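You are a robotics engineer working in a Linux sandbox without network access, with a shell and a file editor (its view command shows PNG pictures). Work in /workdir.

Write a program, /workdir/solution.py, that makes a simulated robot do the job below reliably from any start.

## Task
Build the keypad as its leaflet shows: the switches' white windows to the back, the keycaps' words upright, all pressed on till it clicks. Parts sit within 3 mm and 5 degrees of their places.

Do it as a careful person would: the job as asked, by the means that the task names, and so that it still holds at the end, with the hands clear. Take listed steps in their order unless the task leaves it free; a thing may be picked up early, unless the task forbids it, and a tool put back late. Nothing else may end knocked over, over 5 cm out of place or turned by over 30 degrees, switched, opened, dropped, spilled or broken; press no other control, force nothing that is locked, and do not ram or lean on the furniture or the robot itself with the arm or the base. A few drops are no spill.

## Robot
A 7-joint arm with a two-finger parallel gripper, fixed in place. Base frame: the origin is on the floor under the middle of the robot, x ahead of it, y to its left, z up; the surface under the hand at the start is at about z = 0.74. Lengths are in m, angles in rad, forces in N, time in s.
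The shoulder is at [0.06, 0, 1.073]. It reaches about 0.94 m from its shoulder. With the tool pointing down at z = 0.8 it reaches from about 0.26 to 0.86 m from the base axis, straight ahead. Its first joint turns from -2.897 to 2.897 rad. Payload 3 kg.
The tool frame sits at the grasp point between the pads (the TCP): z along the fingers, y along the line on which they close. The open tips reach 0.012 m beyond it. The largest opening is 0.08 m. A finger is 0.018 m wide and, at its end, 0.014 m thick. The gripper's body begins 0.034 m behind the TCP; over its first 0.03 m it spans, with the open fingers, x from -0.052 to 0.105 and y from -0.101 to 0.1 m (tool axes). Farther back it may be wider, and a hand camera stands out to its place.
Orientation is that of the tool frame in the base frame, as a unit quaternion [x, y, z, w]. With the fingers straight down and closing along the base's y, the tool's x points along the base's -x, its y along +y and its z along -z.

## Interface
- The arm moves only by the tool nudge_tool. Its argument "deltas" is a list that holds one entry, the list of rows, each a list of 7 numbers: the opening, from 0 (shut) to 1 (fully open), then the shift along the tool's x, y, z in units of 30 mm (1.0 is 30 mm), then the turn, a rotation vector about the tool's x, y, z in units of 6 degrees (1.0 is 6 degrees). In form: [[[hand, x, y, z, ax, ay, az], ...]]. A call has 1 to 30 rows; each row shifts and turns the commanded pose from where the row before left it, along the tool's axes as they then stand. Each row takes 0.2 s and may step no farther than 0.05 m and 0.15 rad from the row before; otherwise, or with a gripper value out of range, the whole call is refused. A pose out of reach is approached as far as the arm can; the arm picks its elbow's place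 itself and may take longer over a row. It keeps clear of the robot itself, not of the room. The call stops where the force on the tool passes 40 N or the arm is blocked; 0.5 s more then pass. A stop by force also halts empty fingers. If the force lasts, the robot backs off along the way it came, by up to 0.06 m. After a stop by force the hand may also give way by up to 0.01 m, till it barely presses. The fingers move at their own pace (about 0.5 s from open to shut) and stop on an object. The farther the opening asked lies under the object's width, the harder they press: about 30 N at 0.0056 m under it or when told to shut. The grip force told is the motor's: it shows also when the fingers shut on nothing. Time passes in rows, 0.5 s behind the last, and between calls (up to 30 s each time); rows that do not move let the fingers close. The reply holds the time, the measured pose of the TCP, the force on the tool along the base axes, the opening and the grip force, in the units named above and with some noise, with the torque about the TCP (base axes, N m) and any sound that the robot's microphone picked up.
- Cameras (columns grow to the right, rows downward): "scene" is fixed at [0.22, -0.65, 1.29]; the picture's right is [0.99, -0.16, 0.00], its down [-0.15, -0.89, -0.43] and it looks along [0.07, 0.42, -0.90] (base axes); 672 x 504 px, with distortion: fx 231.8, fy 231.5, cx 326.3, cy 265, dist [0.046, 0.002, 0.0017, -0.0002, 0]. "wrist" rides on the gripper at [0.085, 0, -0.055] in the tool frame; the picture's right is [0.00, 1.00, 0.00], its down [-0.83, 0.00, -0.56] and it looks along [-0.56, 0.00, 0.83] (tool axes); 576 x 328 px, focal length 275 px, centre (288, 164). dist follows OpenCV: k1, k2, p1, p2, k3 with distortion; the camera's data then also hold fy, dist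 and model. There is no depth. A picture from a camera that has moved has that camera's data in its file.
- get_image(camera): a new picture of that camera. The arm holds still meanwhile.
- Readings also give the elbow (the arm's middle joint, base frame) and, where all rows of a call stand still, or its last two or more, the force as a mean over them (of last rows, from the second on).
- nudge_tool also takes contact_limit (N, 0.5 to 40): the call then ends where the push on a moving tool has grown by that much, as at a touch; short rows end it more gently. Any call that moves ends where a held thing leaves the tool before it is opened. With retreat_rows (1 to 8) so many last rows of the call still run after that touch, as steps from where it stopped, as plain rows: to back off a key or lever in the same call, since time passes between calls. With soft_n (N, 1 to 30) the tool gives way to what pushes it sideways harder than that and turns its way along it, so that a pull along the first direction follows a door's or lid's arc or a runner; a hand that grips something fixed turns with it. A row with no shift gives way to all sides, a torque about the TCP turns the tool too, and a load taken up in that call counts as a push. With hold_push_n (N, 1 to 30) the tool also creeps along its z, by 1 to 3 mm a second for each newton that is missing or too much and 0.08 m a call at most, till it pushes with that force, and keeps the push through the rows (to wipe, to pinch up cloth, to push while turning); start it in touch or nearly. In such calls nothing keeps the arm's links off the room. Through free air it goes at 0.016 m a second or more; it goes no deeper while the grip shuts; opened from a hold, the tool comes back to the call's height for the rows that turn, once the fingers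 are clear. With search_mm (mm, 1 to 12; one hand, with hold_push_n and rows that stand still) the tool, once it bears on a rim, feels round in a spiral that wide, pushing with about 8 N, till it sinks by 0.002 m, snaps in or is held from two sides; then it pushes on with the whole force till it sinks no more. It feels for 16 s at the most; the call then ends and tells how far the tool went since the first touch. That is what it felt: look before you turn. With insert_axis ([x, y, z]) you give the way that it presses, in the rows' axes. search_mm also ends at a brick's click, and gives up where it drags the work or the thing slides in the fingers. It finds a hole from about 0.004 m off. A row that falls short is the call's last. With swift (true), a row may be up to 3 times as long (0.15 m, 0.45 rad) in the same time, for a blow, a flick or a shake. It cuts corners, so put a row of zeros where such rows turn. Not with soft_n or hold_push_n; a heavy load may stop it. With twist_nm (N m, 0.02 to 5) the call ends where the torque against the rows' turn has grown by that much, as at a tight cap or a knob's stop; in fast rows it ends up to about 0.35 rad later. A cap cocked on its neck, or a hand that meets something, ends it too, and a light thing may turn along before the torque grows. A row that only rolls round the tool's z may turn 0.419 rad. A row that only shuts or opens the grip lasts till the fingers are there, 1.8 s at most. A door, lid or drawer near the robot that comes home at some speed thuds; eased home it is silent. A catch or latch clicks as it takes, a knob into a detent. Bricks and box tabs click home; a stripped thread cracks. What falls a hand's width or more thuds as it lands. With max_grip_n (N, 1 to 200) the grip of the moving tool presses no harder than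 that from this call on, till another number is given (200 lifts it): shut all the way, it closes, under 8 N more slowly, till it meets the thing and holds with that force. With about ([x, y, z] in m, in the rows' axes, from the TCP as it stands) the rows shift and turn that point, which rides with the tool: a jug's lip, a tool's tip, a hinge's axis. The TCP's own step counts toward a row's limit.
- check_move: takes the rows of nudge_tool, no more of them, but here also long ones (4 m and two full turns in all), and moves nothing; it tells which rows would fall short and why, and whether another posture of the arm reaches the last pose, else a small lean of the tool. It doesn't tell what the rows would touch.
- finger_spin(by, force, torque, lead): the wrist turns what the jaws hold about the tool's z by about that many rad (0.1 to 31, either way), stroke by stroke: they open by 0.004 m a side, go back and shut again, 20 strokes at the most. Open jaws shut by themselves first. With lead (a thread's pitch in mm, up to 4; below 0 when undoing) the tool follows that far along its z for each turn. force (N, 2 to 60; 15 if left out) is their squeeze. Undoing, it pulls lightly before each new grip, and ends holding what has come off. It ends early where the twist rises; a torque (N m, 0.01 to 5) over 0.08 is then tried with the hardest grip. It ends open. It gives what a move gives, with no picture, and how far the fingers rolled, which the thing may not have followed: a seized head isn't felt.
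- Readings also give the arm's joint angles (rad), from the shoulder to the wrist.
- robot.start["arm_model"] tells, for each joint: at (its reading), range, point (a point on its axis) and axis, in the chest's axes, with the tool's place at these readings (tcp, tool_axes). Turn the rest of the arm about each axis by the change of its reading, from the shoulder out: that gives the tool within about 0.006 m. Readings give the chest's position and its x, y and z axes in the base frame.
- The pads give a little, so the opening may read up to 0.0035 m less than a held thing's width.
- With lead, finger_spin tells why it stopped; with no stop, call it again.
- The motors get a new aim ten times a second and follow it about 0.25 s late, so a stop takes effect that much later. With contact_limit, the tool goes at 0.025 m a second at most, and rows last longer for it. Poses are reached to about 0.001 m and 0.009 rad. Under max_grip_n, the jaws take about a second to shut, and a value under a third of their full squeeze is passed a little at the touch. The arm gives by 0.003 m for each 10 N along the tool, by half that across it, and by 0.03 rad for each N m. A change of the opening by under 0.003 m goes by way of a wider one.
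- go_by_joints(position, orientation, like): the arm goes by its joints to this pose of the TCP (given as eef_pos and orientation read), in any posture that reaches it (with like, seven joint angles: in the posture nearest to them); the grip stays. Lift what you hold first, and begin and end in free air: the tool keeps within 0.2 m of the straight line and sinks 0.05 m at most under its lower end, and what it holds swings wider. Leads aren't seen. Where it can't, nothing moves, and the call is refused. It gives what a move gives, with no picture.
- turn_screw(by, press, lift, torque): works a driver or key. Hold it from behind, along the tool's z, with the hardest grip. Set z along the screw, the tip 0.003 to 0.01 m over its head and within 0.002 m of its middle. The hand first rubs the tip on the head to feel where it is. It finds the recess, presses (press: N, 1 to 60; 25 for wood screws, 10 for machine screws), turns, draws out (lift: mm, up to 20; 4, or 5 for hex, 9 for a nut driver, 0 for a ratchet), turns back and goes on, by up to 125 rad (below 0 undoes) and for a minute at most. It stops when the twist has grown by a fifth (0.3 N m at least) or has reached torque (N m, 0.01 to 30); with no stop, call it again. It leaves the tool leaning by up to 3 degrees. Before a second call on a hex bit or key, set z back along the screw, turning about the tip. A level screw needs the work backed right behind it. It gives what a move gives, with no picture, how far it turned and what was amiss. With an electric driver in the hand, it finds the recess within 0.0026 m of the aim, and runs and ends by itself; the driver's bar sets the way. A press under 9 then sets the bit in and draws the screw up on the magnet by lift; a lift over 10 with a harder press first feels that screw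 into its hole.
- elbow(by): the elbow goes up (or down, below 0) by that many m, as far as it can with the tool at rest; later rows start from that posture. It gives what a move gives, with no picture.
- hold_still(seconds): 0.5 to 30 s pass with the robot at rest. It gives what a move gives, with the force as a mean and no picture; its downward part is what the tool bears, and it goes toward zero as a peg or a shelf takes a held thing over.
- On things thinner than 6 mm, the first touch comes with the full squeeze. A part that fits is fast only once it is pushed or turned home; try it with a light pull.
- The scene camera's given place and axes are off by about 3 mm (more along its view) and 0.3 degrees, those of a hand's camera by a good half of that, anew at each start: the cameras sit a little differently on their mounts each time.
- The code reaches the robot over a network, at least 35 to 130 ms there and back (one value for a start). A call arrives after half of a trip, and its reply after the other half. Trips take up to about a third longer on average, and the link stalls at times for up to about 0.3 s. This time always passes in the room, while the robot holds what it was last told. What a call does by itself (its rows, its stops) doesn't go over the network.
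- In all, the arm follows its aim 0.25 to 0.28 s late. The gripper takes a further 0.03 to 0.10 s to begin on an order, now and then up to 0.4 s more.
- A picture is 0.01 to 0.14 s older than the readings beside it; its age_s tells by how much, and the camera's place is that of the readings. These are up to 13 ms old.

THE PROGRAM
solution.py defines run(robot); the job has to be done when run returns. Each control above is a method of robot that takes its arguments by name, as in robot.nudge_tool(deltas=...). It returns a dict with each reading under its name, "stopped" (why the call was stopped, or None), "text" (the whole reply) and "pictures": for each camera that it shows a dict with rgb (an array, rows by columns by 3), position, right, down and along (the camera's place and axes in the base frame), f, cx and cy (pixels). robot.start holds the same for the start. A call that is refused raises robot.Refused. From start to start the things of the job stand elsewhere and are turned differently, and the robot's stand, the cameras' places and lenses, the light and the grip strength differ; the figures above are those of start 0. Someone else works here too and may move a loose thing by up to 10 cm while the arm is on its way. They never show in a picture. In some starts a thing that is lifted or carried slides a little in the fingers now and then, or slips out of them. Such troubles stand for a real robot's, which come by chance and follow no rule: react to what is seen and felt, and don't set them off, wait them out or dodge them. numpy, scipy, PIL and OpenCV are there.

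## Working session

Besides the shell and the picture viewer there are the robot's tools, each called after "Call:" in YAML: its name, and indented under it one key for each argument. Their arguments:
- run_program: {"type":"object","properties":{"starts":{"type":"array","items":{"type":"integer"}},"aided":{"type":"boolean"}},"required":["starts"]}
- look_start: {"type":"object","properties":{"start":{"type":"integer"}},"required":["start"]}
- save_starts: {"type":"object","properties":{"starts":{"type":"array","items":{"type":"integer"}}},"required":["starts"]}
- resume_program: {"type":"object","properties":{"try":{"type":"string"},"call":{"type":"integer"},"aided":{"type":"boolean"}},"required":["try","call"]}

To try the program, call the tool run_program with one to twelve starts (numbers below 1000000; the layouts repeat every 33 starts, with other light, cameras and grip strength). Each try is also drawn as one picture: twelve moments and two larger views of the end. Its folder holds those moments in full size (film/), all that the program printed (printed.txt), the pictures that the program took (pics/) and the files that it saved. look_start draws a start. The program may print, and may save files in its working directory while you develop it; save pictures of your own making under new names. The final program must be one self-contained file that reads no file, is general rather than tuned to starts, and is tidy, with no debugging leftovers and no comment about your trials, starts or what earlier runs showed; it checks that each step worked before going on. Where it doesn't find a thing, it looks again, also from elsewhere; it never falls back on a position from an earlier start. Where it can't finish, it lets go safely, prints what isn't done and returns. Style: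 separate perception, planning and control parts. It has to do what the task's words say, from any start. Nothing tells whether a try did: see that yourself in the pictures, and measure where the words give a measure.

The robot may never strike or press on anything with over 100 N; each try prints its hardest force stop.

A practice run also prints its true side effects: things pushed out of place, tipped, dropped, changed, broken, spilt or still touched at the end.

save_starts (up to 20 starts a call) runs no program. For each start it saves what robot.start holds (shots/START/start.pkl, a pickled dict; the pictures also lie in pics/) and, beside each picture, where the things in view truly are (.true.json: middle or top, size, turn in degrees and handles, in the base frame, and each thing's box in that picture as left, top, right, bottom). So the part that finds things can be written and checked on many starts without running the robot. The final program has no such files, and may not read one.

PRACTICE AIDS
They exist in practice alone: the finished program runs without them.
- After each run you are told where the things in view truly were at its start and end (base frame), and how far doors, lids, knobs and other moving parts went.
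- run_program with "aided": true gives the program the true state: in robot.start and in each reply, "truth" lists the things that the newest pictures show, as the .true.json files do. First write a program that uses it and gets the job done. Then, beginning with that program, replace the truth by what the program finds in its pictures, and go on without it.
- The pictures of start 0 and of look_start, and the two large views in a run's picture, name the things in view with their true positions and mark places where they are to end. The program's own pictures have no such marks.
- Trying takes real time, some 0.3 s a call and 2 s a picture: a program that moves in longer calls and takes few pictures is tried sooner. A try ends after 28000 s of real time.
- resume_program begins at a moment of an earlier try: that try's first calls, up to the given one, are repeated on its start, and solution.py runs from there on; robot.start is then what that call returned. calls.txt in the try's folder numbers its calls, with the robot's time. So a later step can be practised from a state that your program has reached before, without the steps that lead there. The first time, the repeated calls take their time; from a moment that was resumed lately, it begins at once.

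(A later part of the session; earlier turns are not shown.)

```bash
cd /workdir; cat src/50_arm.py src/60_job.py
```

```text
# ======================================================================================
# Control
# ======================================================================================

class Mishap(Exception):
    """Something did not go as planned; the step may be tried again."""


STILL = np.zeros(6)


class Arm:
    """Moves the tool and keeps the newest readings."""

    ROW_SHIFT, ROW_TURN, ROWS = 0.03, 6 * DEG, 30

    def __init__(self, robot):
        self.robot = robot
        self.kinematics = Kinematics(robot.start)
        self.camera = Camera()
        self.hand = 1.0
        self.sounds = ""
        self.take(robot.start)
        self.aim = self.pose              # the commanded pose, round which friction scatters the true one

    def take(self, reply):
        self.pose = pose_of(reply["eef_pos"], Rotation.from_quat(reply["orientation"]).as_matrix())
        self.width = reply["width"]
        self.force = np.array(reply.get("mean force", reply["force"]))
        self.sounds += str(reply.get("heard", ""))
        return reply

    def steps(self, steps, **options):
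        """Makes steps in the tool's own axes; returns whether none was stopped."""
        for first in range(0, len(steps), self.ROWS):
            chunk = np.array(steps[first:first + self.ROWS])
            rows = np.c_[np.full(len(chunk), self.hand), chunk[:, :3] / self.ROW_SHIFT, chunk[:, 3:] / self.ROW_TURN]
            stopped = self.take(self.robot.nudge_tool(deltas=[rows.tolist()], **options))["stopped"]
            self.aim = self.pose if stopped or "hold_push_n" in options else reduce(stepped, chunk, self.aim)
            if stopped:
                return False
            if np.linalg.norm(self.force) < 1.5:
                lag = step_between(self.aim, self.pose)
                self.aim = stepped(self.aim, lag * (0.2 + 0.8 * ramp(np.linalg.norm(lag[:3]), 1.3 * MM, 2.5 * MM)))
        return True

    def through(self, poses, stride=0.04, swing=0.13, rest=0, **options):
        """Goes in straight lines through poses, then stands still for some rows."""
        steps, last = [], self.aim
        for pose in poses:
            whole = step_between(last, pose)
            count = int(max(np.linalg.norm(whole[:3]) / stride, np.linalg.norm(whole[3:]) / swing)) + 1
            path = [stepped(last, whole * k / count) for k in range(count + 1)]
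            steps += [step_between(*pair) for pair in itertools.pairwise(path)]
            last = pose
        return self.steps(steps + [STILL] * rest, **options)

    def settle(self, pose, within=0.4 * MM, tries=5):
        """Corrects the last fraction of a millimetre."""
        for _ in range(tries):
            error = step_between(self.pose, pose)
            if np.abs(error[:3]).max() < within and np.abs(error[3:]).max() < within / 0.06:
                break
            self.through([pose], rest=1)

    def travel(self, relief, target, load=np.zeros((0, 3))):
        """Goes to a pose by a route that keeps the hand and its load clear of the relief."""
        points = np.vstack([hand_points(max(self.width, self.hand * FULL_OPENING)), load])
        route = plan_route(self.kinematics, relief, self.pose, target, points)
        if route is None:
            raise Mishap("there is no free way for the arm")
        if not self.through(route, rest=2):
            raise Mishap("the arm was stopped on its way")
        self.settle(target, 3 * MM, 2)
        if np.linalg.norm(self.pose[:3, 3] - target[:3, 3]) > 6 * MM:
            raise Mishap("the arm fell short")

    def move_by(self, offset, stride=0.01, **options):
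        return self.through([shifted(self.aim, offset)], stride, **options)

    def open_to(self, opening):
        """Sets the opening that the fingers take on with the next move."""
        self.hand = float(np.clip(opening / FULL_OPENING, 0, 1))

    def set_opening(self, opening, **options):
        self.open_to(opening)
        self.steps([STILL], **options)

    def picture(self):
        return View(self.robot.get_image(camera="wrist")["pictures"]["wrist"], self.width, self.camera)


@dataclass
class Held:
    kind: Kind
    hold: Hold
    grip: np.ndarray                  # the tool in the hold's frame

    @property
    def part(self):
        """The part's pose in the tool's frame."""
        return inverse(self.hold.frame @ self.grip)

    @property
    def corners(self):
        return apply(self.part, self.kind.shape.corners)


class Fitter:
    """Picks parts up, sets them down and presses them home."""

    PUSH = 6.0

    def __init__(self, arm, scout):
        self.arm, self.scout, self.kinematics = arm, scout, arm.kinematics
        self.held = None

    @property
    def place(self):
        return self.scout.place

    def carry(self, target):
        self.arm.travel(self.place.airspace(), target, self.held.corners)
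        self.check_grip()

    def check_grip(self):
        hold = self.held.hold
        if not (-3.2 if hold.length < 4 * MM else -2) * MM < self.arm.width - hold.width < 0.8 * MM:
            raise Mishap(f"the fingers do not hold the {self.held.kind.name} as they should")

    def pick(self, sighting, grasp):
        arm, kind, pose = self.arm, sighting.kind, sighting.fit.pose
        up = unit(Z - grasp.tool[:3, 1] * grasp.tool[2, 1])
        arm.open_to(grasp.opening)
        arm.travel(self.place.airspace(), shifted(grasp.tool, 28 * MM * up))
        view = arm.picture()
        freedom = LEVEL if tilt_of(pose) < 0.01 * DEG else RIGID
        again = fit_shape(kind.shape, pose, [view], (3, 2, 1.5), np.repeat([0.5 * MM, 0.02], 3))
        if again.score < 0.3 or np.linalg.norm(again.pose[:3, 3] - pose[:3, 3]) > 1.5 * MM:
            self.scout.expect(kind, pose[:3, 3])
            raise Mishap(f"the {kind.name} is no longer as it was seen")
        pose, seen = fit_shape(kind.shape, pose, [*sighting.views, view], (2, 1.5), freedom).pose, pose
        tool = pose @ inverse(seen) @ grasp.tool
        self.scout.expect(kind, pose[:3, 3])
        arm.through([shifted(tool, 20 * MM * up)], rest=1)
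        if not arm.through([tool], 2.5 * MM, contact_limit=3):
            raise Mishap(f"the fingers met something beside the {kind.name}")
        arm.settle(tool, 0.5 * MM, 3)
        arm.set_opening(0, max_grip_n=20 if kind.small else 30)
        off = (inverse(pose @ grasp.hold.frame) @ arm.pose)[:3, 3] - (inverse(pose @ grasp.hold.frame) @ tool)[:3, 3]
        self.held = Held(kind, grasp.hold, shifted(grasp.grip, off * (1, 0, 1)))
        self.check_grip()
        self.scout.leads_for(kind).pop(0)
        arm.move_by(25 * MM * up, 6 * MM)
        self.check_grip()

    def let_go(self, room):
        self.arm.set_opening(self.arm.width + room)
        self.held = None
        self.arm.move_by(25 * MM * Z, 6 * MM)

    def set_down(self):
        arm, held = self.arm, self.held
        tool = plan_set_down(self.kinematics, self.place.obstacles(), held.kind, held.hold, held.grip)
        if tool is None:
            raise Mishap(f"there is no free place for the {held.kind.name}")
        self.carry(shifted(tool, 12 * MM * Z))
        arm.through([shifted(tool, -3 * MM * Z)], 1.5 * MM, contact_limit=1.5)
        self.scout.expect(held.kind, (arm.pose @ held.part)[:3, 3])
        self.let_go(7 * MM)

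    def regard_keypad(self, views, least_change=0.0):
        """Brings the keypad's pose up to date; returns whether the views show it."""
        place = self.place
        hiding = [(self.held.kind.shape, view.tool @ self.held.part) for view in views] if self.held else []
        fit = fit_shape(keypad_shape(place.done), place.keypad, views, (6, 4, 3, 2, 1.5), ON_LEVEL, hiding=hiding)
        if fit.score > 0.4 and np.linalg.norm(step_between(place.keypad, fit.pose)[[0, 1, 5]] * (1, 1, 0.07)) > least_change:
            place.keypad = fit.pose
        return fit.score > 0.4

    def regard_held(self, view):
        """Brings the grip up to date; returns whether the part still sits fit for mounting."""
        held = self.held
        freedom = np.array([1, 1e-3, 1e-5, 1e-3, 1e-3, 1e-3] if held.kind.small else [1, 3e-4, 1, 0.01, 1, 2e-3])
        frame = view.tool @ inverse(held.grip)
        fit = fit_shape(held.kind.shape, frame, [view], (4, 3, 2, 1.5), freedom)
        if held.kind.small:
            return fit.score > 0.3 and abs(step_between(frame, fit.pose)[0]) < 2 * MM
        held.grip = inverse(fit.pose) @ view.tool
        return fit.score > 0.4

    def insert(self, step):
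        """Takes the held part to its seat and puts it in; returns False if it has to be taken anew."""
        arm, place, held, kind = self.arm, self.place, self.held, step.kind
        seated = place.seat(step) @ held.grip
        aside = -45 * MM * seated[:3, 0] + 40 * MM * Z if kind.small else -0.125 * place.keypad[:3, 1] + 0.11 * Z
        self.carry(shifted(seated, aside))
        view = arm.picture()
        if not self.regard_keypad([view], 0 if kind.small else 2.5 * MM):
            raise Mishap("the keypad is no longer where it was")
        if not self.regard_held(view):
            return False
        seated = shifted(place.seat(step) @ held.grip, STRESS())
        self.carry(shifted(seated, (kind.entry + 6 * MM) * Z))
        arm.through([shifted(seated, (kind.entry + 1 * MM) * Z)], 2 * MM, rest=3)
        arm.sounds, unloaded = "", arm.force
        entered = lambda: "snap" in arm.sounds or arm.pose[2, 3] - seated[2, 3] < max(kind.entry - 2.2 * MM, 1 * MM)
        self.creep(seated, unloaded, 3.0, entered)
        if not entered():
            arm.steps([STILL] * 3, hold_push_n=self.PUSH, search_mm=3)
        if not entered():
            arm.move_by(20 * MM * Z)
            return False
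        self.creep(seated, unloaded, self.PUSH, lambda: "snap" in arm.sounds)
        clicked = "snap" in arm.sounds
        self.let_go(step.room)
        if not clicked and kind is not BOARD_KIND:
            self.press(step)
        return True

    def creep(self, seated, unloaded, push, done):
        """Lowers the held part in small steps, giving way to side forces, till it bears with a push or is done."""
        arm = self.arm
        for _ in range(25):
            left, force = arm.pose[2, 3] - seated[2, 3], arm.force - unloaded
            if done() or force[2] > push or left < -2.5 * MM:
                return
            sideways = force * (1, 1, 0) * 0.15 * MM * ramp(np.hypot(*force[:2]), 0.7, 1.5)
            down = np.clip((push + 1 - force[2]) * 0.25 * MM, 0.4 * MM, 1.5 * MM if left > 3 * MM else 0.8 * MM)
            arm.move_by(sideways - down * Z, rest=2)

    def press(self, step):
        """Presses a part that sits loose in its place with the shut fingertips; returns whether it clicked."""
        arm = self.arm
        top = self.place.seat(step) @ pose_of(step.kind.crown)
        tool = pose_of(top[:3, 3] + TIP * Z, arm.pose[:3, :3])
        arm.open_to(0)
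        arm.travel(self.place.airspace(), shifted(tool, 8 * MM * Z))
        arm.sounds = ""
        arm.through([shifted(tool, -5 * MM * Z)], 1.5 * MM, contact_limit=2)
        arm.steps([STILL] * 8, hold_push_n=self.PUSH)
        arm.move_by(25 * MM * Z, 6 * MM)
        return "snap" in arm.sounds

    def mount(self, step):
        """Finds a part, takes it anew till it is held the right way, and puts it in its seat."""
        for _ in range(6):
            sighting = self.scout.find(step.kind)
            grasp = plan_grasp(self.kinematics, self.place.obstacles(), step.kind, sighting.fit.pose, self.place.seat(step))
            if grasp is None:
                raise Mishap(f"the fingers cannot get at the {step.kind.name}")
            self.pick(sighting, grasp)
            if grasp.mounts and self.insert(step):
                return
            self.set_down()
        raise Mishap(f"the {step.kind.name} does not come to lie right")

    def recover(self):
        """Gets the hand empty and clear after a mishap."""
        arm = self.arm
        if self.held and arm.width > 3 * MM and arm.pose[2, 3] > BENCH + 0.035:
            self.set_down()
        elif arm.hand == 0:
            self.let_go(7 * MM)
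        else:
            arm.move_by(25 * MM * Z, 6 * MM)


def run(robot):
    arm = Arm(robot)
    scout = Scout(arm)
    fitter = Fitter(arm, scout)
    scout.get_bearings()
    for step in STEPS:
        for attempt in range(4):
            try:
                fitter.mount(step)
                break
            except Mishap as mishap:
                print(f"{step.name}: {mishap}")
                fitter.recover()
        else:
            print("Not done:", ", ".join(step.name for step in STEPS[scout.place.done:]))
            return
        scout.place.done += 1
        if not step.kind.small:
            scout.survey()
    arm.move_by(0.1 * Z, 0.03)
```

```bash
cd /workdir; cat src/30_see.py src/31_find.py src/32_parts.py
```

```text
# ======================================================================================
# Perception
# ======================================================================================

HUES = {"red": (5, 9, 0.3), "orange": (27, 8, 0.4), "yellow": (49, 9, 0.45), "green": (132, 22, 0.2), "teal": (183, 10, 0.3),
        "blue": (220, 9, 0.48), "purple": (268, 22, 0.25)}     # middle and half width in degrees, least strength
BENCH_TINT = np.array([0.82, 1, 1.185])


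def likeness(rgb, grey, material):
    """How much each pixel looks like a material, from 0 to 1."""
    if material.startswith("not "):
        return 1 - likeness(rgb, grey, material[4:])
    glare = ramp(rgb[..., 1], 240, 250)
    rgb = (rgb / grey / np.median(rgb[..., 1] / grey[1])).astype(np.float32)
    hue, _, value = cv2.cvtColor(rgb, cv2.COLOR_RGB2HSV).transpose(2, 0, 1)
    spread = value - np.minimum.reduce(cv2.split(rgb))
    if material in HUES:
        middle, width, palest = HUES[material]
        coloured = (ramp(np.abs((hue - middle + 180) % 360 - 180), 1.5 * width, width)
                    * ramp(spread / (value + 0.06), palest, palest + 0.15) * ramp(value, 0.08, 0.16))
        return cv2.morphologyEx(coloured, cv2.MORPH_CLOSE, cv2.getStructuringElement(cv2.MORPH_ELLIPSE, (11, 11)))
    red, green, blue = np.log(cv2.GaussianBlur(rgb, (0, 0), 0.8) + 0.06).transpose(2, 0, 1)
    coolness = blue - 0.7 * green - 0.3 * red
    plain = ramp(np.abs(red + blue - 2 * green), 0.25, 0.15) * ramp(value, 0.2, 0.35)
    white = plain * ramp(coolness, -0.07, -0.03) * ramp(coolness, 0.16, 0.08) * ramp(value, 0.35, 0.55)
    return {"black": ramp(value + 1.5 * spread + 0.8 * np.maximum(coolness - 0.15, 0), 0.8, 0.5),
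            "bench": ramp(coolness, 0.1, 0.17) * ramp(np.abs(hue - 208), 24, 18) * ramp(coolness * np.sqrt(value), 0.55, 0.45),
            "cream": plain * ramp(coolness, -0.03, -0.07) * ramp(coolness, -0.35, -0.25),
            "window": ramp(spread / (value + 0.06), 0.2, 0.1) * ramp(value, 0.45, 0.7) * ramp(coolness, -0.1, -0.06),
            "white": white, "steel": white * (1 - glare), "knurl": 0.4 + 0.5 * white}[material]


class Camera:
    """The wrist camera's place on the tool, and the colour in which it shows grey."""

    def __init__(self):
        self.mount = GIVEN_MOUNT
        self.grey = np.ones(3)


class View:
    """A wrist picture, with the tool's pose and the fingers' opening at that moment."""

    def __init__(self, picture, opening, camera):
        self.rgb = picture["rgb"].astype(np.float32)
        self.focal = picture["f"]
        self.centre = np.array([picture["cx"], picture["cy"]]) - 0.5
        self.size = np.array(self.rgb.shape[1::-1])
        axes = Rotation.from_matrix(np.array([picture[key] for key in ("right", "down", "along")]).T)
        self.tool = pose_of(picture["position"], axes.as_matrix()) @ inverse(GIVEN_MOUNT)
        self.fingers = finger_shape(opening)
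        self.camera = camera
        self.maps = {}

    @property
    def pose(self):
        return self.tool @ self.camera.mount

    def project(self, points):
        local = apply(inverse(self.pose), points)
        return self.focal * local[..., :2] / np.maximum(local[..., 2:], 1e-3) + self.centre

    def rays(self, pixels):
        return unit(np.c_[(pixels - self.centre) / self.focal, np.ones(len(pixels))]) @ self.pose[:3, :3].T

    def sample(self, pixels, layer=None):
        """The colours, or the values of another layer, at a two-dimensional array of pixels."""
        return cv2.remap(self.rgb if layer is None else layer, pixels.astype(np.float32), None, cv2.INTER_LINEAR,
                         borderMode=cv2.BORDER_REPLICATE)

    def covered(self, things, margin=2):
        """The pixels that shapes at their poses take up."""
        mask = np.zeros(self.rgb.shape[:2], np.uint8)
        for shape, pose in things:
            for solid in shape.solids:
                outline = np.clip(self.project(apply(pose, solid.corners)), -2e4, 2e4)
                cv2.fillConvexPoly(mask, cv2.convexHull(np.rint(outline).astype(np.int32)), 1)
        return cv2.dilate(mask, np.ones((2 * margin + 1,) * 2)) > 0

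    @cached_property
    def clear(self):
        """The pixels that show the room rather than the fingers or the picture's rim."""
        mask = ~self.covered([(self.fingers, self.tool)], 4)
        mask[[0, -1]] = mask[:, [0, -1]] = False
        return mask

    def likeness(self, material):
        if material not in self.maps:
            self.maps[material] = likeness(self.rgb, self.camera.grey, material).astype(np.float32)
        return self.maps[material]

    def inside(self, pixels, margin=4):
        return ((pixels > margin) & (pixels < self.size - 1 - margin)).all(-1)

    def depth_of(self, shape, pose, pixels):
        """How far the pixels' rays get before they meet a shape, and which of its solids they meet."""
        return shape.cast(apply(inverse(pose), self.pose[:3, 3]), self.rays(pixels) @ pose[:3, :3])


@dataclass
class Edges:
    """Points on the edges of a shape as one view should show them."""
    index: np.ndarray
    pixels: np.ndarray
    normals: np.ndarray
    materials: np.ndarray             # behind and ahead of each point, along its normal


def expected_edges(shape, pose, view, hiding=()):
    eye = apply(inverse(pose), view.pose[:3, 3])
    facing = (shape.planes[:, :3] @ eye + shape.planes[:, 3] > 0)[shape.faces]
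    index = np.flatnonzero(np.where(shape.facet, facing[:, 0] != facing[:, 1], facing.any(1)))
    pixels = view.project(apply(pose, shape.points[index]))
    index, pixels = index[view.inside(pixels)], pixels[view.inside(pixels)]
    ahead = view.project(apply(pose, shape.points[index] + shape.tangents[index] * 1e-4))
    normals = unit(ahead - pixels)[:, ::-1] * (1, -1)
    distance = np.linalg.norm(shape.points[index] - eye, axis=1)
    shown = view.depth_of(shape, pose, pixels)[0] > distance - 0.3 * MM
    materials = np.transpose([shape.materials[view.depth_of(shape, pose, pixels + side * normals)[1]]
                              for side in (-0.7, 0.7)])
    shown &= materials[:, 0] != materials[:, 1]
    for other, other_pose in [(view.fingers, view.tool), *hiding]:
        for side in (-2, 2):
            shown &= view.depth_of(other, other_pose, pixels + side * normals)[0] > distance + 2 * MM
    return Edges(index[shown], pixels[shown], normals[shown], materials[shown])


def found_edges(view, edges, reach):
    """For each expected point: how many pixels along its normal an edge lies, and how strong it is."""
    if not len(edges.index):
        return np.zeros(0), np.zeros(0)
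    steps = np.arange(-reach - 1, reach + 1.01, 0.5)
    line = edges.pixels[:, None] + steps[:, None] * edges.normals[:, None]
    along = edges.normals[:, None, ::-1] * (1, -1)
    profile = sum(view.sample(line + side * along) for side in (-0.8, 0, 0.8)) / 3
    slope, steps = profile[:, 2:] - profile[:, :-2], steps[2:-2]
    strength = np.sqrt((slope @ (0.3, 0.55, 0.15)) ** 2 + 0.15 * (slope ** 2).sum(2))
    strength = ndimage.gaussian_filter1d(strength, 0.8, axis=1)
    before, middle, after = strength[:, :-2], strength[:, 1:-1], strength[:, 2:]
    merit = ((middle >= before) & (middle > after)) * np.sqrt(middle) * np.exp(-0.5 * (steps / reach) ** 2)
    best = np.arange(len(merit)), merit.argmax(1)
    fine = (before - after)[best] / ((before - 2 * middle + after)[best] - 1e-9) / 4
    return steps[best[1]] + np.clip(fine, -0.5, 0.5), np.where(merit[best] > 0, middle[best], 0)


@dataclass
class Fit:
    pose: np.ndarray
    score: float = 0.0                # the share of the expected edges that the pictures show


RIGID = np.full(6, 1.0)
LEVEL = np.array([1, 1, 1, 1e-6, 1e-6, 1])
ON_LEVEL = np.array([1, 1, 1e-6, 1e-6, 1e-6, 1])
FIXED = np.full(6, 1e-7)


def fit_shape(shape, pose, views, reaches=(4, 3, 2, 1.5), freedom=RIGID, mount_freedom=FIXED, hiding=()):
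    """Moves a shape (and, if allowed, the camera's mount) till its edges lie on those of the views.

    The freedoms tell how far each may stray along and about its own axes.
    """
    first, camera = pose, views[0].camera
    first_mount, score = camera.mount, 0.0
    stiffness = (0.5 / np.r_[freedom, mount_freedom]) ** 2
    for reach in reaches:
        slopes, offsets, strengths = [], [], []
        for view in views:
            edges = expected_edges(shape, pose, view, hiding)
            offset, strength = found_edges(view, edges, reach)
            relative = inverse(view.pose) @ pose
            points = shape.points[edges.index]
            local = apply(relative, points)
            pull = np.c_[edges.normals, -(edges.normals * local[:, :2]).sum(1) / local[:, 2]]
            pull *= view.focal / local[:, 2:]
            own = pull @ relative[:3, :3]
            slopes.append(np.c_[own, np.cross(points, own), -pull, np.cross(pull, local)])
            offsets.append(offset)
            strengths.append(strength)
        slopes, offsets, strengths = map(np.concatenate, (slopes, offsets, strengths))
        if len(offsets) < 12:
            return Fit(pose)
        strayed = np.r_[step_between(first, pose), step_between(first_mount, camera.mount)]
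        trust, step = np.minimum(strengths / 15, 1), np.zeros(12)
        for spread in reach * np.array([1, 0.6, 0.4, 0.3, 0.2, 0.2]):
            weighted = slopes.T * trust ** 2 / (1 + ((slopes @ step - offsets) / spread) ** 2)
            step = np.linalg.solve(weighted @ slopes + np.diag(stiffness), weighted @ offsets - stiffness * strayed)
        pose, camera.mount = stepped(pose, step[:6]), stepped(camera.mount, step[6:])
        score = np.mean(trust * np.exp(-0.5 * ((slopes @ step - offsets) / 0.6) ** 2))
    return Fit(pose, score)


def onto_level(view, pixels, height):
    """Where the pixels' rays meet a level plane."""
    eye, rays = view.pose[:3, 3], view.rays(pixels)
    return eye + rays * (height - eye[2]) / np.minimum(rays[:, 2:], -0.02)


def find_base(view, shape):
    """The best fit of the keypad's shape among the orange stripes in a view."""
    red, green, blue = view.rgb.transpose(2, 0, 1)
    warmth = (red - blue) / (red + green + blue + 30)
    best = Fit(np.eye(4))
    for level in (0.12, 0.2, 0.3):
        labels, _ = ndimage.label(warmth > level, np.ones((3, 3)))
        for rows, columns in ndimage.value_indices(labels, ignore_value=0).values():
            if len(rows) < 40:
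                continue
            spots = onto_level(view, np.c_[columns, rows], BENCH + BASE_HEIGHT)
            spread, axes = np.linalg.eigh(np.cov(spots[:, :2].T))
            if not 0.03 < np.sqrt(spread[1]) < 0.05 or spread[0] > 0.005 ** 2:
                continue
            for side in (1, -1):
                pose = pose_of(spots.mean(0), turn(Z * heading(side * axes[:, 1]))) @ pose_of((0, 33 * MM, 0))
                best = max(best, fit_shape(shape, pose, [view], (6, 4, 3, 2), ON_LEVEL), key=lambda fit: fit.score)
    return best


def level_grid(frame, xs, ys, cell):
    """Points in rows and columns on the plane of a frame."""
    return apply(frame, np.stack(np.meshgrid(np.arange(*xs, cell), np.arange(*ys, cell), [0]), -1)[:, :, 0])


def from_above(views, grid, material):
    """For each view: how much a grid's points look like a material, and whether it shows them."""
    return np.array([(view.sample(view.project(grid), view.likeness(material)),
                      view.sample(view.project(grid), np.float32(view.clear))) for view in views]).swapaxes(0, 1)


def find_leaflet(views, frame):
    """The pose of the leaflet's foot: where, behind the keypad, the bench stops showing."""
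    foot = np.ones((24, 240), np.float32)
    foot[8:, 15:-15], foot[14:, :15], foot[14:, -15:] = -1, 0, 0
    best = (-np.inf, None)
    for yaw in np.arange(-6, 6.1, 1.5) * DEG:
        trial = frame @ turned(Z * yaw)
        grid = level_grid(trial, (-0.36, 0.36), (0.13, 0.4), 2 * MM)
        bench, shown = from_above(views, grid, "bench")
        _, match, _, (column, row) = cv2.minMaxLoc(cv2.matchTemplate((bench * shown).max(0) - 0.25, foot, cv2.TM_CCORR))
        best = max(best, (match, pose_of(grid[row + 8, column + 120], trial[:3, :3])), key=lambda pair: pair[0])
    return best[1]


def floor_heights(views, grid, without=()):
    """The heights of bench, trays, plate and other things on a grid; NaN where no view shows it.

    Shapes to do without are replaced by the floor around them.
    """
    levels = {"bench": 0, "cream": TRAY_HEIGHT, "steel": RAIL_HEIGHT + 5 * MM}
    cell = np.linalg.norm(grid[0, 1] - grid[0, 0])
    disc = lambda size: cv2.getStructuringElement(cv2.MORPH_ELLIPSE, (int(size / cell) | 1,) * 2)
    heights, shown, judged = np.full(grid.shape[:2], np.nan), False, False
    for material, level in reversed(levels.items()):
        seen = np.zeros(grid.shape[:2], np.uint8)
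        for view in views:
            pixels = view.project(grid + level * Z)
            free = view.sample(pixels, np.float32(view.clear & ~view.covered(without, 3))) > 0.9
            seen |= free & (view.sample(pixels, view.likeness(material)) > 0.5)
            if not level:
                shown, judged = shown | (view.sample(pixels, np.float32(view.clear)) > 0.9), judged | free
        heights[cv2.morphologyEx(seen, cv2.MORPH_OPEN, disc(5 * MM)) > 0] = level
    other = cv2.morphologyEx(np.uint8(judged & np.isnan(heights)), cv2.MORPH_OPEN, disc(7 * MM))
    if not np.isnan(heights).all():
        heights = heights[tuple(ndimage.distance_transform_edt(np.isnan(heights), return_distances=False, return_indices=True))]
    heights[cv2.dilate(other, disc(5 * MM)) > 0] = CLUTTER_HEIGHT
    return np.where(shown, heights + BENCH, np.nan)


def spots(kind, views, grid, rises, known=()):
    """Where on a grid, raised by one of some heights, the views show a blob like a part's: (strength, place)."""
    width = kind.radius / np.linalg.norm(grid[0, 1] - grid[0, 0])
    sums, counts = np.zeros((2, len(rises), *grid.shape[:2]))
    for view in views:
        shown = (view.clear & ~view.covered(known)).astype(np.float32)
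        layer = np.maximum.reduce([view.likeness(kind.looks[material][0]) for material in kind.looks
                                   if kind.looks[material][0] in (*HUES, "black", "white", "steel")])
        layer = cv2.morphologyEx(layer, cv2.MORPH_OPEN, np.ones((4, 4))) * shown
        for index, rise in enumerate(rises):
            pixels = view.project(grid + rise * Z)
            weight = ramp(cv2.GaussianBlur(view.sample(pixels, shown), (0, 0), width / 2), 0.5, 0.9)
            level = view.sample(pixels, layer)
            sums[index] += weight * (cv2.GaussianBlur(level, (0, 0), width / 2) - cv2.GaussianBlur(level, (0, 0), 1.5 * width))
            counts[index] += weight
    strength = sums / (counts + 0.3)
    best = strength.max(0)
    peaks = np.argwhere((best == ndimage.maximum_filter(best, int(3 * width))) & (best > 0.06))
    return sorted(((best[row, column], grid[row, column] + rises[strength[:, row, column].argmax()] * Z)
                   for row, column in peaks), key=lambda spot: -spot[0])


@cache
def skin(kind):
    """A part's surface by the likeness that it should show: the pieces' middles and weighted normals."""
    points, normals, materials = kind.shape.patches(1.25 * MM if kind.small else 4 * MM)
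    return [(look, points[materials == material], weight * normals[materials == material])
            for material, (look, weight) in kind.looks.items()]


def overlap(kind, poses, views):
    """For each pose of a part: how much of its picture agrees with the views' colours, and how large that is."""
    total, whole = np.zeros(len(poses)), 0
    for view in views:
        relative = inverse(view.pose) @ poses
        eyes = -np.einsum("nji,nj->ni", relative[:, :3, :3], relative[:, :3, 3])
        for look, points, normals in skin(kind):
            local = points @ relative[:, :3, :3].mT + relative[:, None, :3, 3]
            pixels = view.focal * local[..., :2] / local[..., 2:] + view.centre
            areas = np.maximum(eyes @ normals.T - (points * normals).sum(1), 0) / local[..., 2] ** 3
            total += (areas * view.sample(pixels, (2 * view.likeness(look) - 1) * view.clear)).sum(1)
            whole += areas.sum(1)
    return total, whole


def lowest(shape, poses):
    return (poses[..., 2, :3] @ shape.corners.T).min(-1) + poses[..., 2, 3]


def agreement(kind, poses, views):
    """The overlap, less what a pose loses by sinking into the bench."""
    total, whole = overlap(kind, poses, views)
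    return total - whole * ramp(BENCH - lowest(kind.shape, poses), 0.5 * MM, 8 * MM)


@cache
def attitudes(kind):
    """Rotations that cover, in steps of some 15 degrees, the ways in which a part may lie."""
    step, steepest = (15 * DEG, np.pi) if kind.small else (10 * DEG, 25 * DEG)
    return np.array([turn(Z * yaw) @ turn(X * tilt) @ turn(Z * spin)
                     for tilt in np.arange(0, steepest + 1e-6, step)
                     for yaw in np.arange(0, 2 * np.pi, step) if tilt or not yaw
                     for spin in np.arange(0, 2 * np.pi / kind.folds, step)])


def variants(kind, pose):
    """The poses that give a part the same outline."""
    folds = kind.folds if kind.folds <= 4 else 1
    return [pose @ turned(Z * 2 * np.pi * k / folds) for k in range(folds)]


def distinct(kind, poses, scores, count):
    """The best-scoring poses of those that differ clearly from each other."""
    chosen, scores = [], scores.copy()
    while len(chosen) < count and scores.max() > -np.inf:
        chosen.append(poses[scores.argmax()])
        alike = poses[:, :3, 2] @ chosen[-1][:3, 2] > np.cos(14 * DEG)
        spin = np.arctan2(*(poses[:, :3, 0] @ chosen[-1][:3, 1::-1]).T)
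        scores[alike & (np.abs(wrapped(spin * kind.folds)) / kind.folds < 14 * DEG)] = -np.inf
    return np.array(chosen)


def climbed(kind, poses, views, freedom, rounds=10, tries=24):
    """Improves each pose's overlap by random steps that grow ever smaller."""
    random = np.random.default_rng(0)
    for size in np.geomspace(1, 0.2, rounds):
        steps = random.normal(size=(len(poses), tries, 6)) * size * freedom * np.repeat([kind.radius / 12, 6 * DEG], 3)
        steps[:, 0] = 0
        moves = np.tile(np.eye(4), (len(poses), tries, 1, 1))
        moves[..., :3, :3] = Rotation.from_rotvec(steps[..., 3:].reshape(-1, 3)).as_matrix().reshape(-1, tries, 3, 3)
        moves[..., :3, 3] = steps[..., :3]
        trials = poses[:, None] @ moves
        scores = agreement(kind, trials.reshape(-1, 4, 4), views).reshape(-1, tries)
        poses = trials[np.arange(len(poses)), scores.argmax(1)]
    return poses, scores.max(1)


def merit(kind, fit, views):
    """How well a fitted pose explains the views by edges, colours and lettering, and how likely it is."""
    total, whole = overlap(kind, fit.pose[None], views)
    return (fit.score + 0.7 * total[0] / whole[0] + (0.4 * word_match(kind.word, fit.pose, views)[0] if kind.word else 0)
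            - ramp(BENCH - lowest(kind.shape, fit.pose), 0.8 * MM, 8 * MM) - 0.06 * ramp(tilt_of(fit.pose), 0, 6 * DEG))


def locate(kind, views, place, hiding=()):
    """The pose of a part that lies about a place, and its edge score."""
    tumbled = np.array([pose for axes in attitudes(kind) for pose in variants(kind, pose_of(place, axes))[:1 if kind.word else 4]])
    tumbled[:, 2, 3] += np.maximum(BENCH - lowest(kind.shape, tumbled), 0)
    level = tumbled[tumbled[:, 2, 2] > 0.999]
    level[:, 2, 3] -= lowest(kind.shape, level)
    offsets = np.linspace(-0.6, 0.6, 7) * kind.radius
    groups = [(tumbled, RIGID, 22, 5)] + [
        (np.array([shifted(pose, (x, y, BENCH + floor)) for pose in level for x in offsets for y in offsets]), ON_LEVEL, 2, 1)
        for floor in (0, TRAY_HEIGHT, RAIL_HEIGHT)]
    fits = []
    for poses, freedom, many, few in groups:
        poses = distinct(kind, poses, agreement(kind, poses, views), many)
        for pose in distinct(kind, *climbed(kind, poses, views, freedom), few):
            for variant in variants(kind, pose):
                loose = LEVEL if kind.small and freedom is ON_LEVEL else RIGID
                fit = fit_shape(kind.shape, variant, views, (4, 3, 2, 1.5), loose, hiding=hiding)
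                if kind.small and loose is RIGID and tilt_of(fit.pose) < 8 * DEG:
                    fit = fit_shape(kind.shape, levelled(fit.pose), views, (2, 1.5), LEVEL, hiding=hiding)
                fits.append(fit)
    return max(fits, key=lambda fit: merit(kind, fit, views))


LETTER_WIDTHS = {"I": 0.28, "J": 0.56, "L": 0.61, "T": 0.61, "E": 0.67, "P": 0.67, "S": 0.67, "Y": 0.67, "O": 0.78, "W": 0.94}
WORD_CELL = 0.125 * MM


@cache
def lettering(word):
    """A word as it stands on its keycap, seen from above."""
    widths = [LETTER_WIDTHS.get(letter, 0.72) for letter in word]
    size, letters = WORD_LENGTH / WORD_CELL / (sum(widths) - 0.08), []
    for letter, width in zip(word, widths):
        ink = cv2.putText(np.zeros((160, 160), np.uint8), letter, (20, 130), cv2.FONT_HERSHEY_SIMPLEX, 4, 255, 18)
        left, top, across, down = cv2.boundingRect(ink)
        ink = cv2.resize(ink[top:top + down, left:left + across], (int(100 * width) - 10, 70), interpolation=cv2.INTER_AREA)
        letters.append(np.pad(ink, ((15, 15), (5, 5))))
    line = cv2.resize(np.pad(np.hstack(letters), ((0, 0), (10, 10))), None, fx=size / 100, fy=size / 100, interpolation=cv2.INTER_AREA)
    return line.astype(np.float32) * (-1 if word in DARK_WORDS else 1)


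def word_match(word, pose, views):
    """How well a keycap's top shows its word upright, and by how much better than upside down."""
    ink = lettering(word)
    half = (np.array(ink.shape[::-1]) + 8) / 2 * WORD_CELL
    top = level_grid(shifted(pose, CAP_TOP * pose[:3, 2]), (-half[0], half[0]), (-half[1], half[1]), WORD_CELL)[::-1]
    matches, weights = [(0, 0)], [1e-3]
    for view in views:
        pixels, towards = view.project(top), view.pose[:3, 3] - pose[:3, 3]
        if unit(towards) @ pose[:3, 2] > 0.3 and view.sample(pixels, np.float32(view.clear)).min() > 0.5:
            scale = np.linalg.norm([pixels[0, 8] - pixels[0, 0], pixels[8, 0] - pixels[0, 0]], axis=1) / 8
            blurred = cv2.GaussianBlur(ink, (0, 0), sigmaX=0.75 / scale[0], sigmaY=0.75 / scale[1])
            seen = view.sample(pixels).mean(2)
            matches.append([cv2.matchTemplate(image, blurred, cv2.TM_CCOEFF_NORMED).max() for image in (seen, seen[::-1, ::-1].copy())])
            weights.append(scale.prod() ** 2 * 1e4)
    upright, upside_down = np.average(matches, 0, weights)
    return upright, upright - upside_down


def conviction(kind, fit, views):
    """Above 1 where the views leave no doubt of a part and of the way it is turned; below 0 where it is something else."""
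    total, whole = overlap(kind, fit.pose[None], views)
    signs = [(fit.score - 0.25) / 0.2, (total[0] / whole[0] + 0.1) / 0.3]
    if tilt_of(fit.pose) < 10 * DEG:
        own, *others = (merit(kind, Fit(pose, fit_shape(kind.shape, pose, views, (1.5,), FIXED).score), views)
                        for pose in variants(kind, fit.pose))
        signs.append(0.3 + (own - max(others, default=0)) / 0.05)
        if kind.word:
            signs.append((word_match(kind.word, fit.pose, views)[0] - 0.35) / 0.25)
    return min(signs)
```

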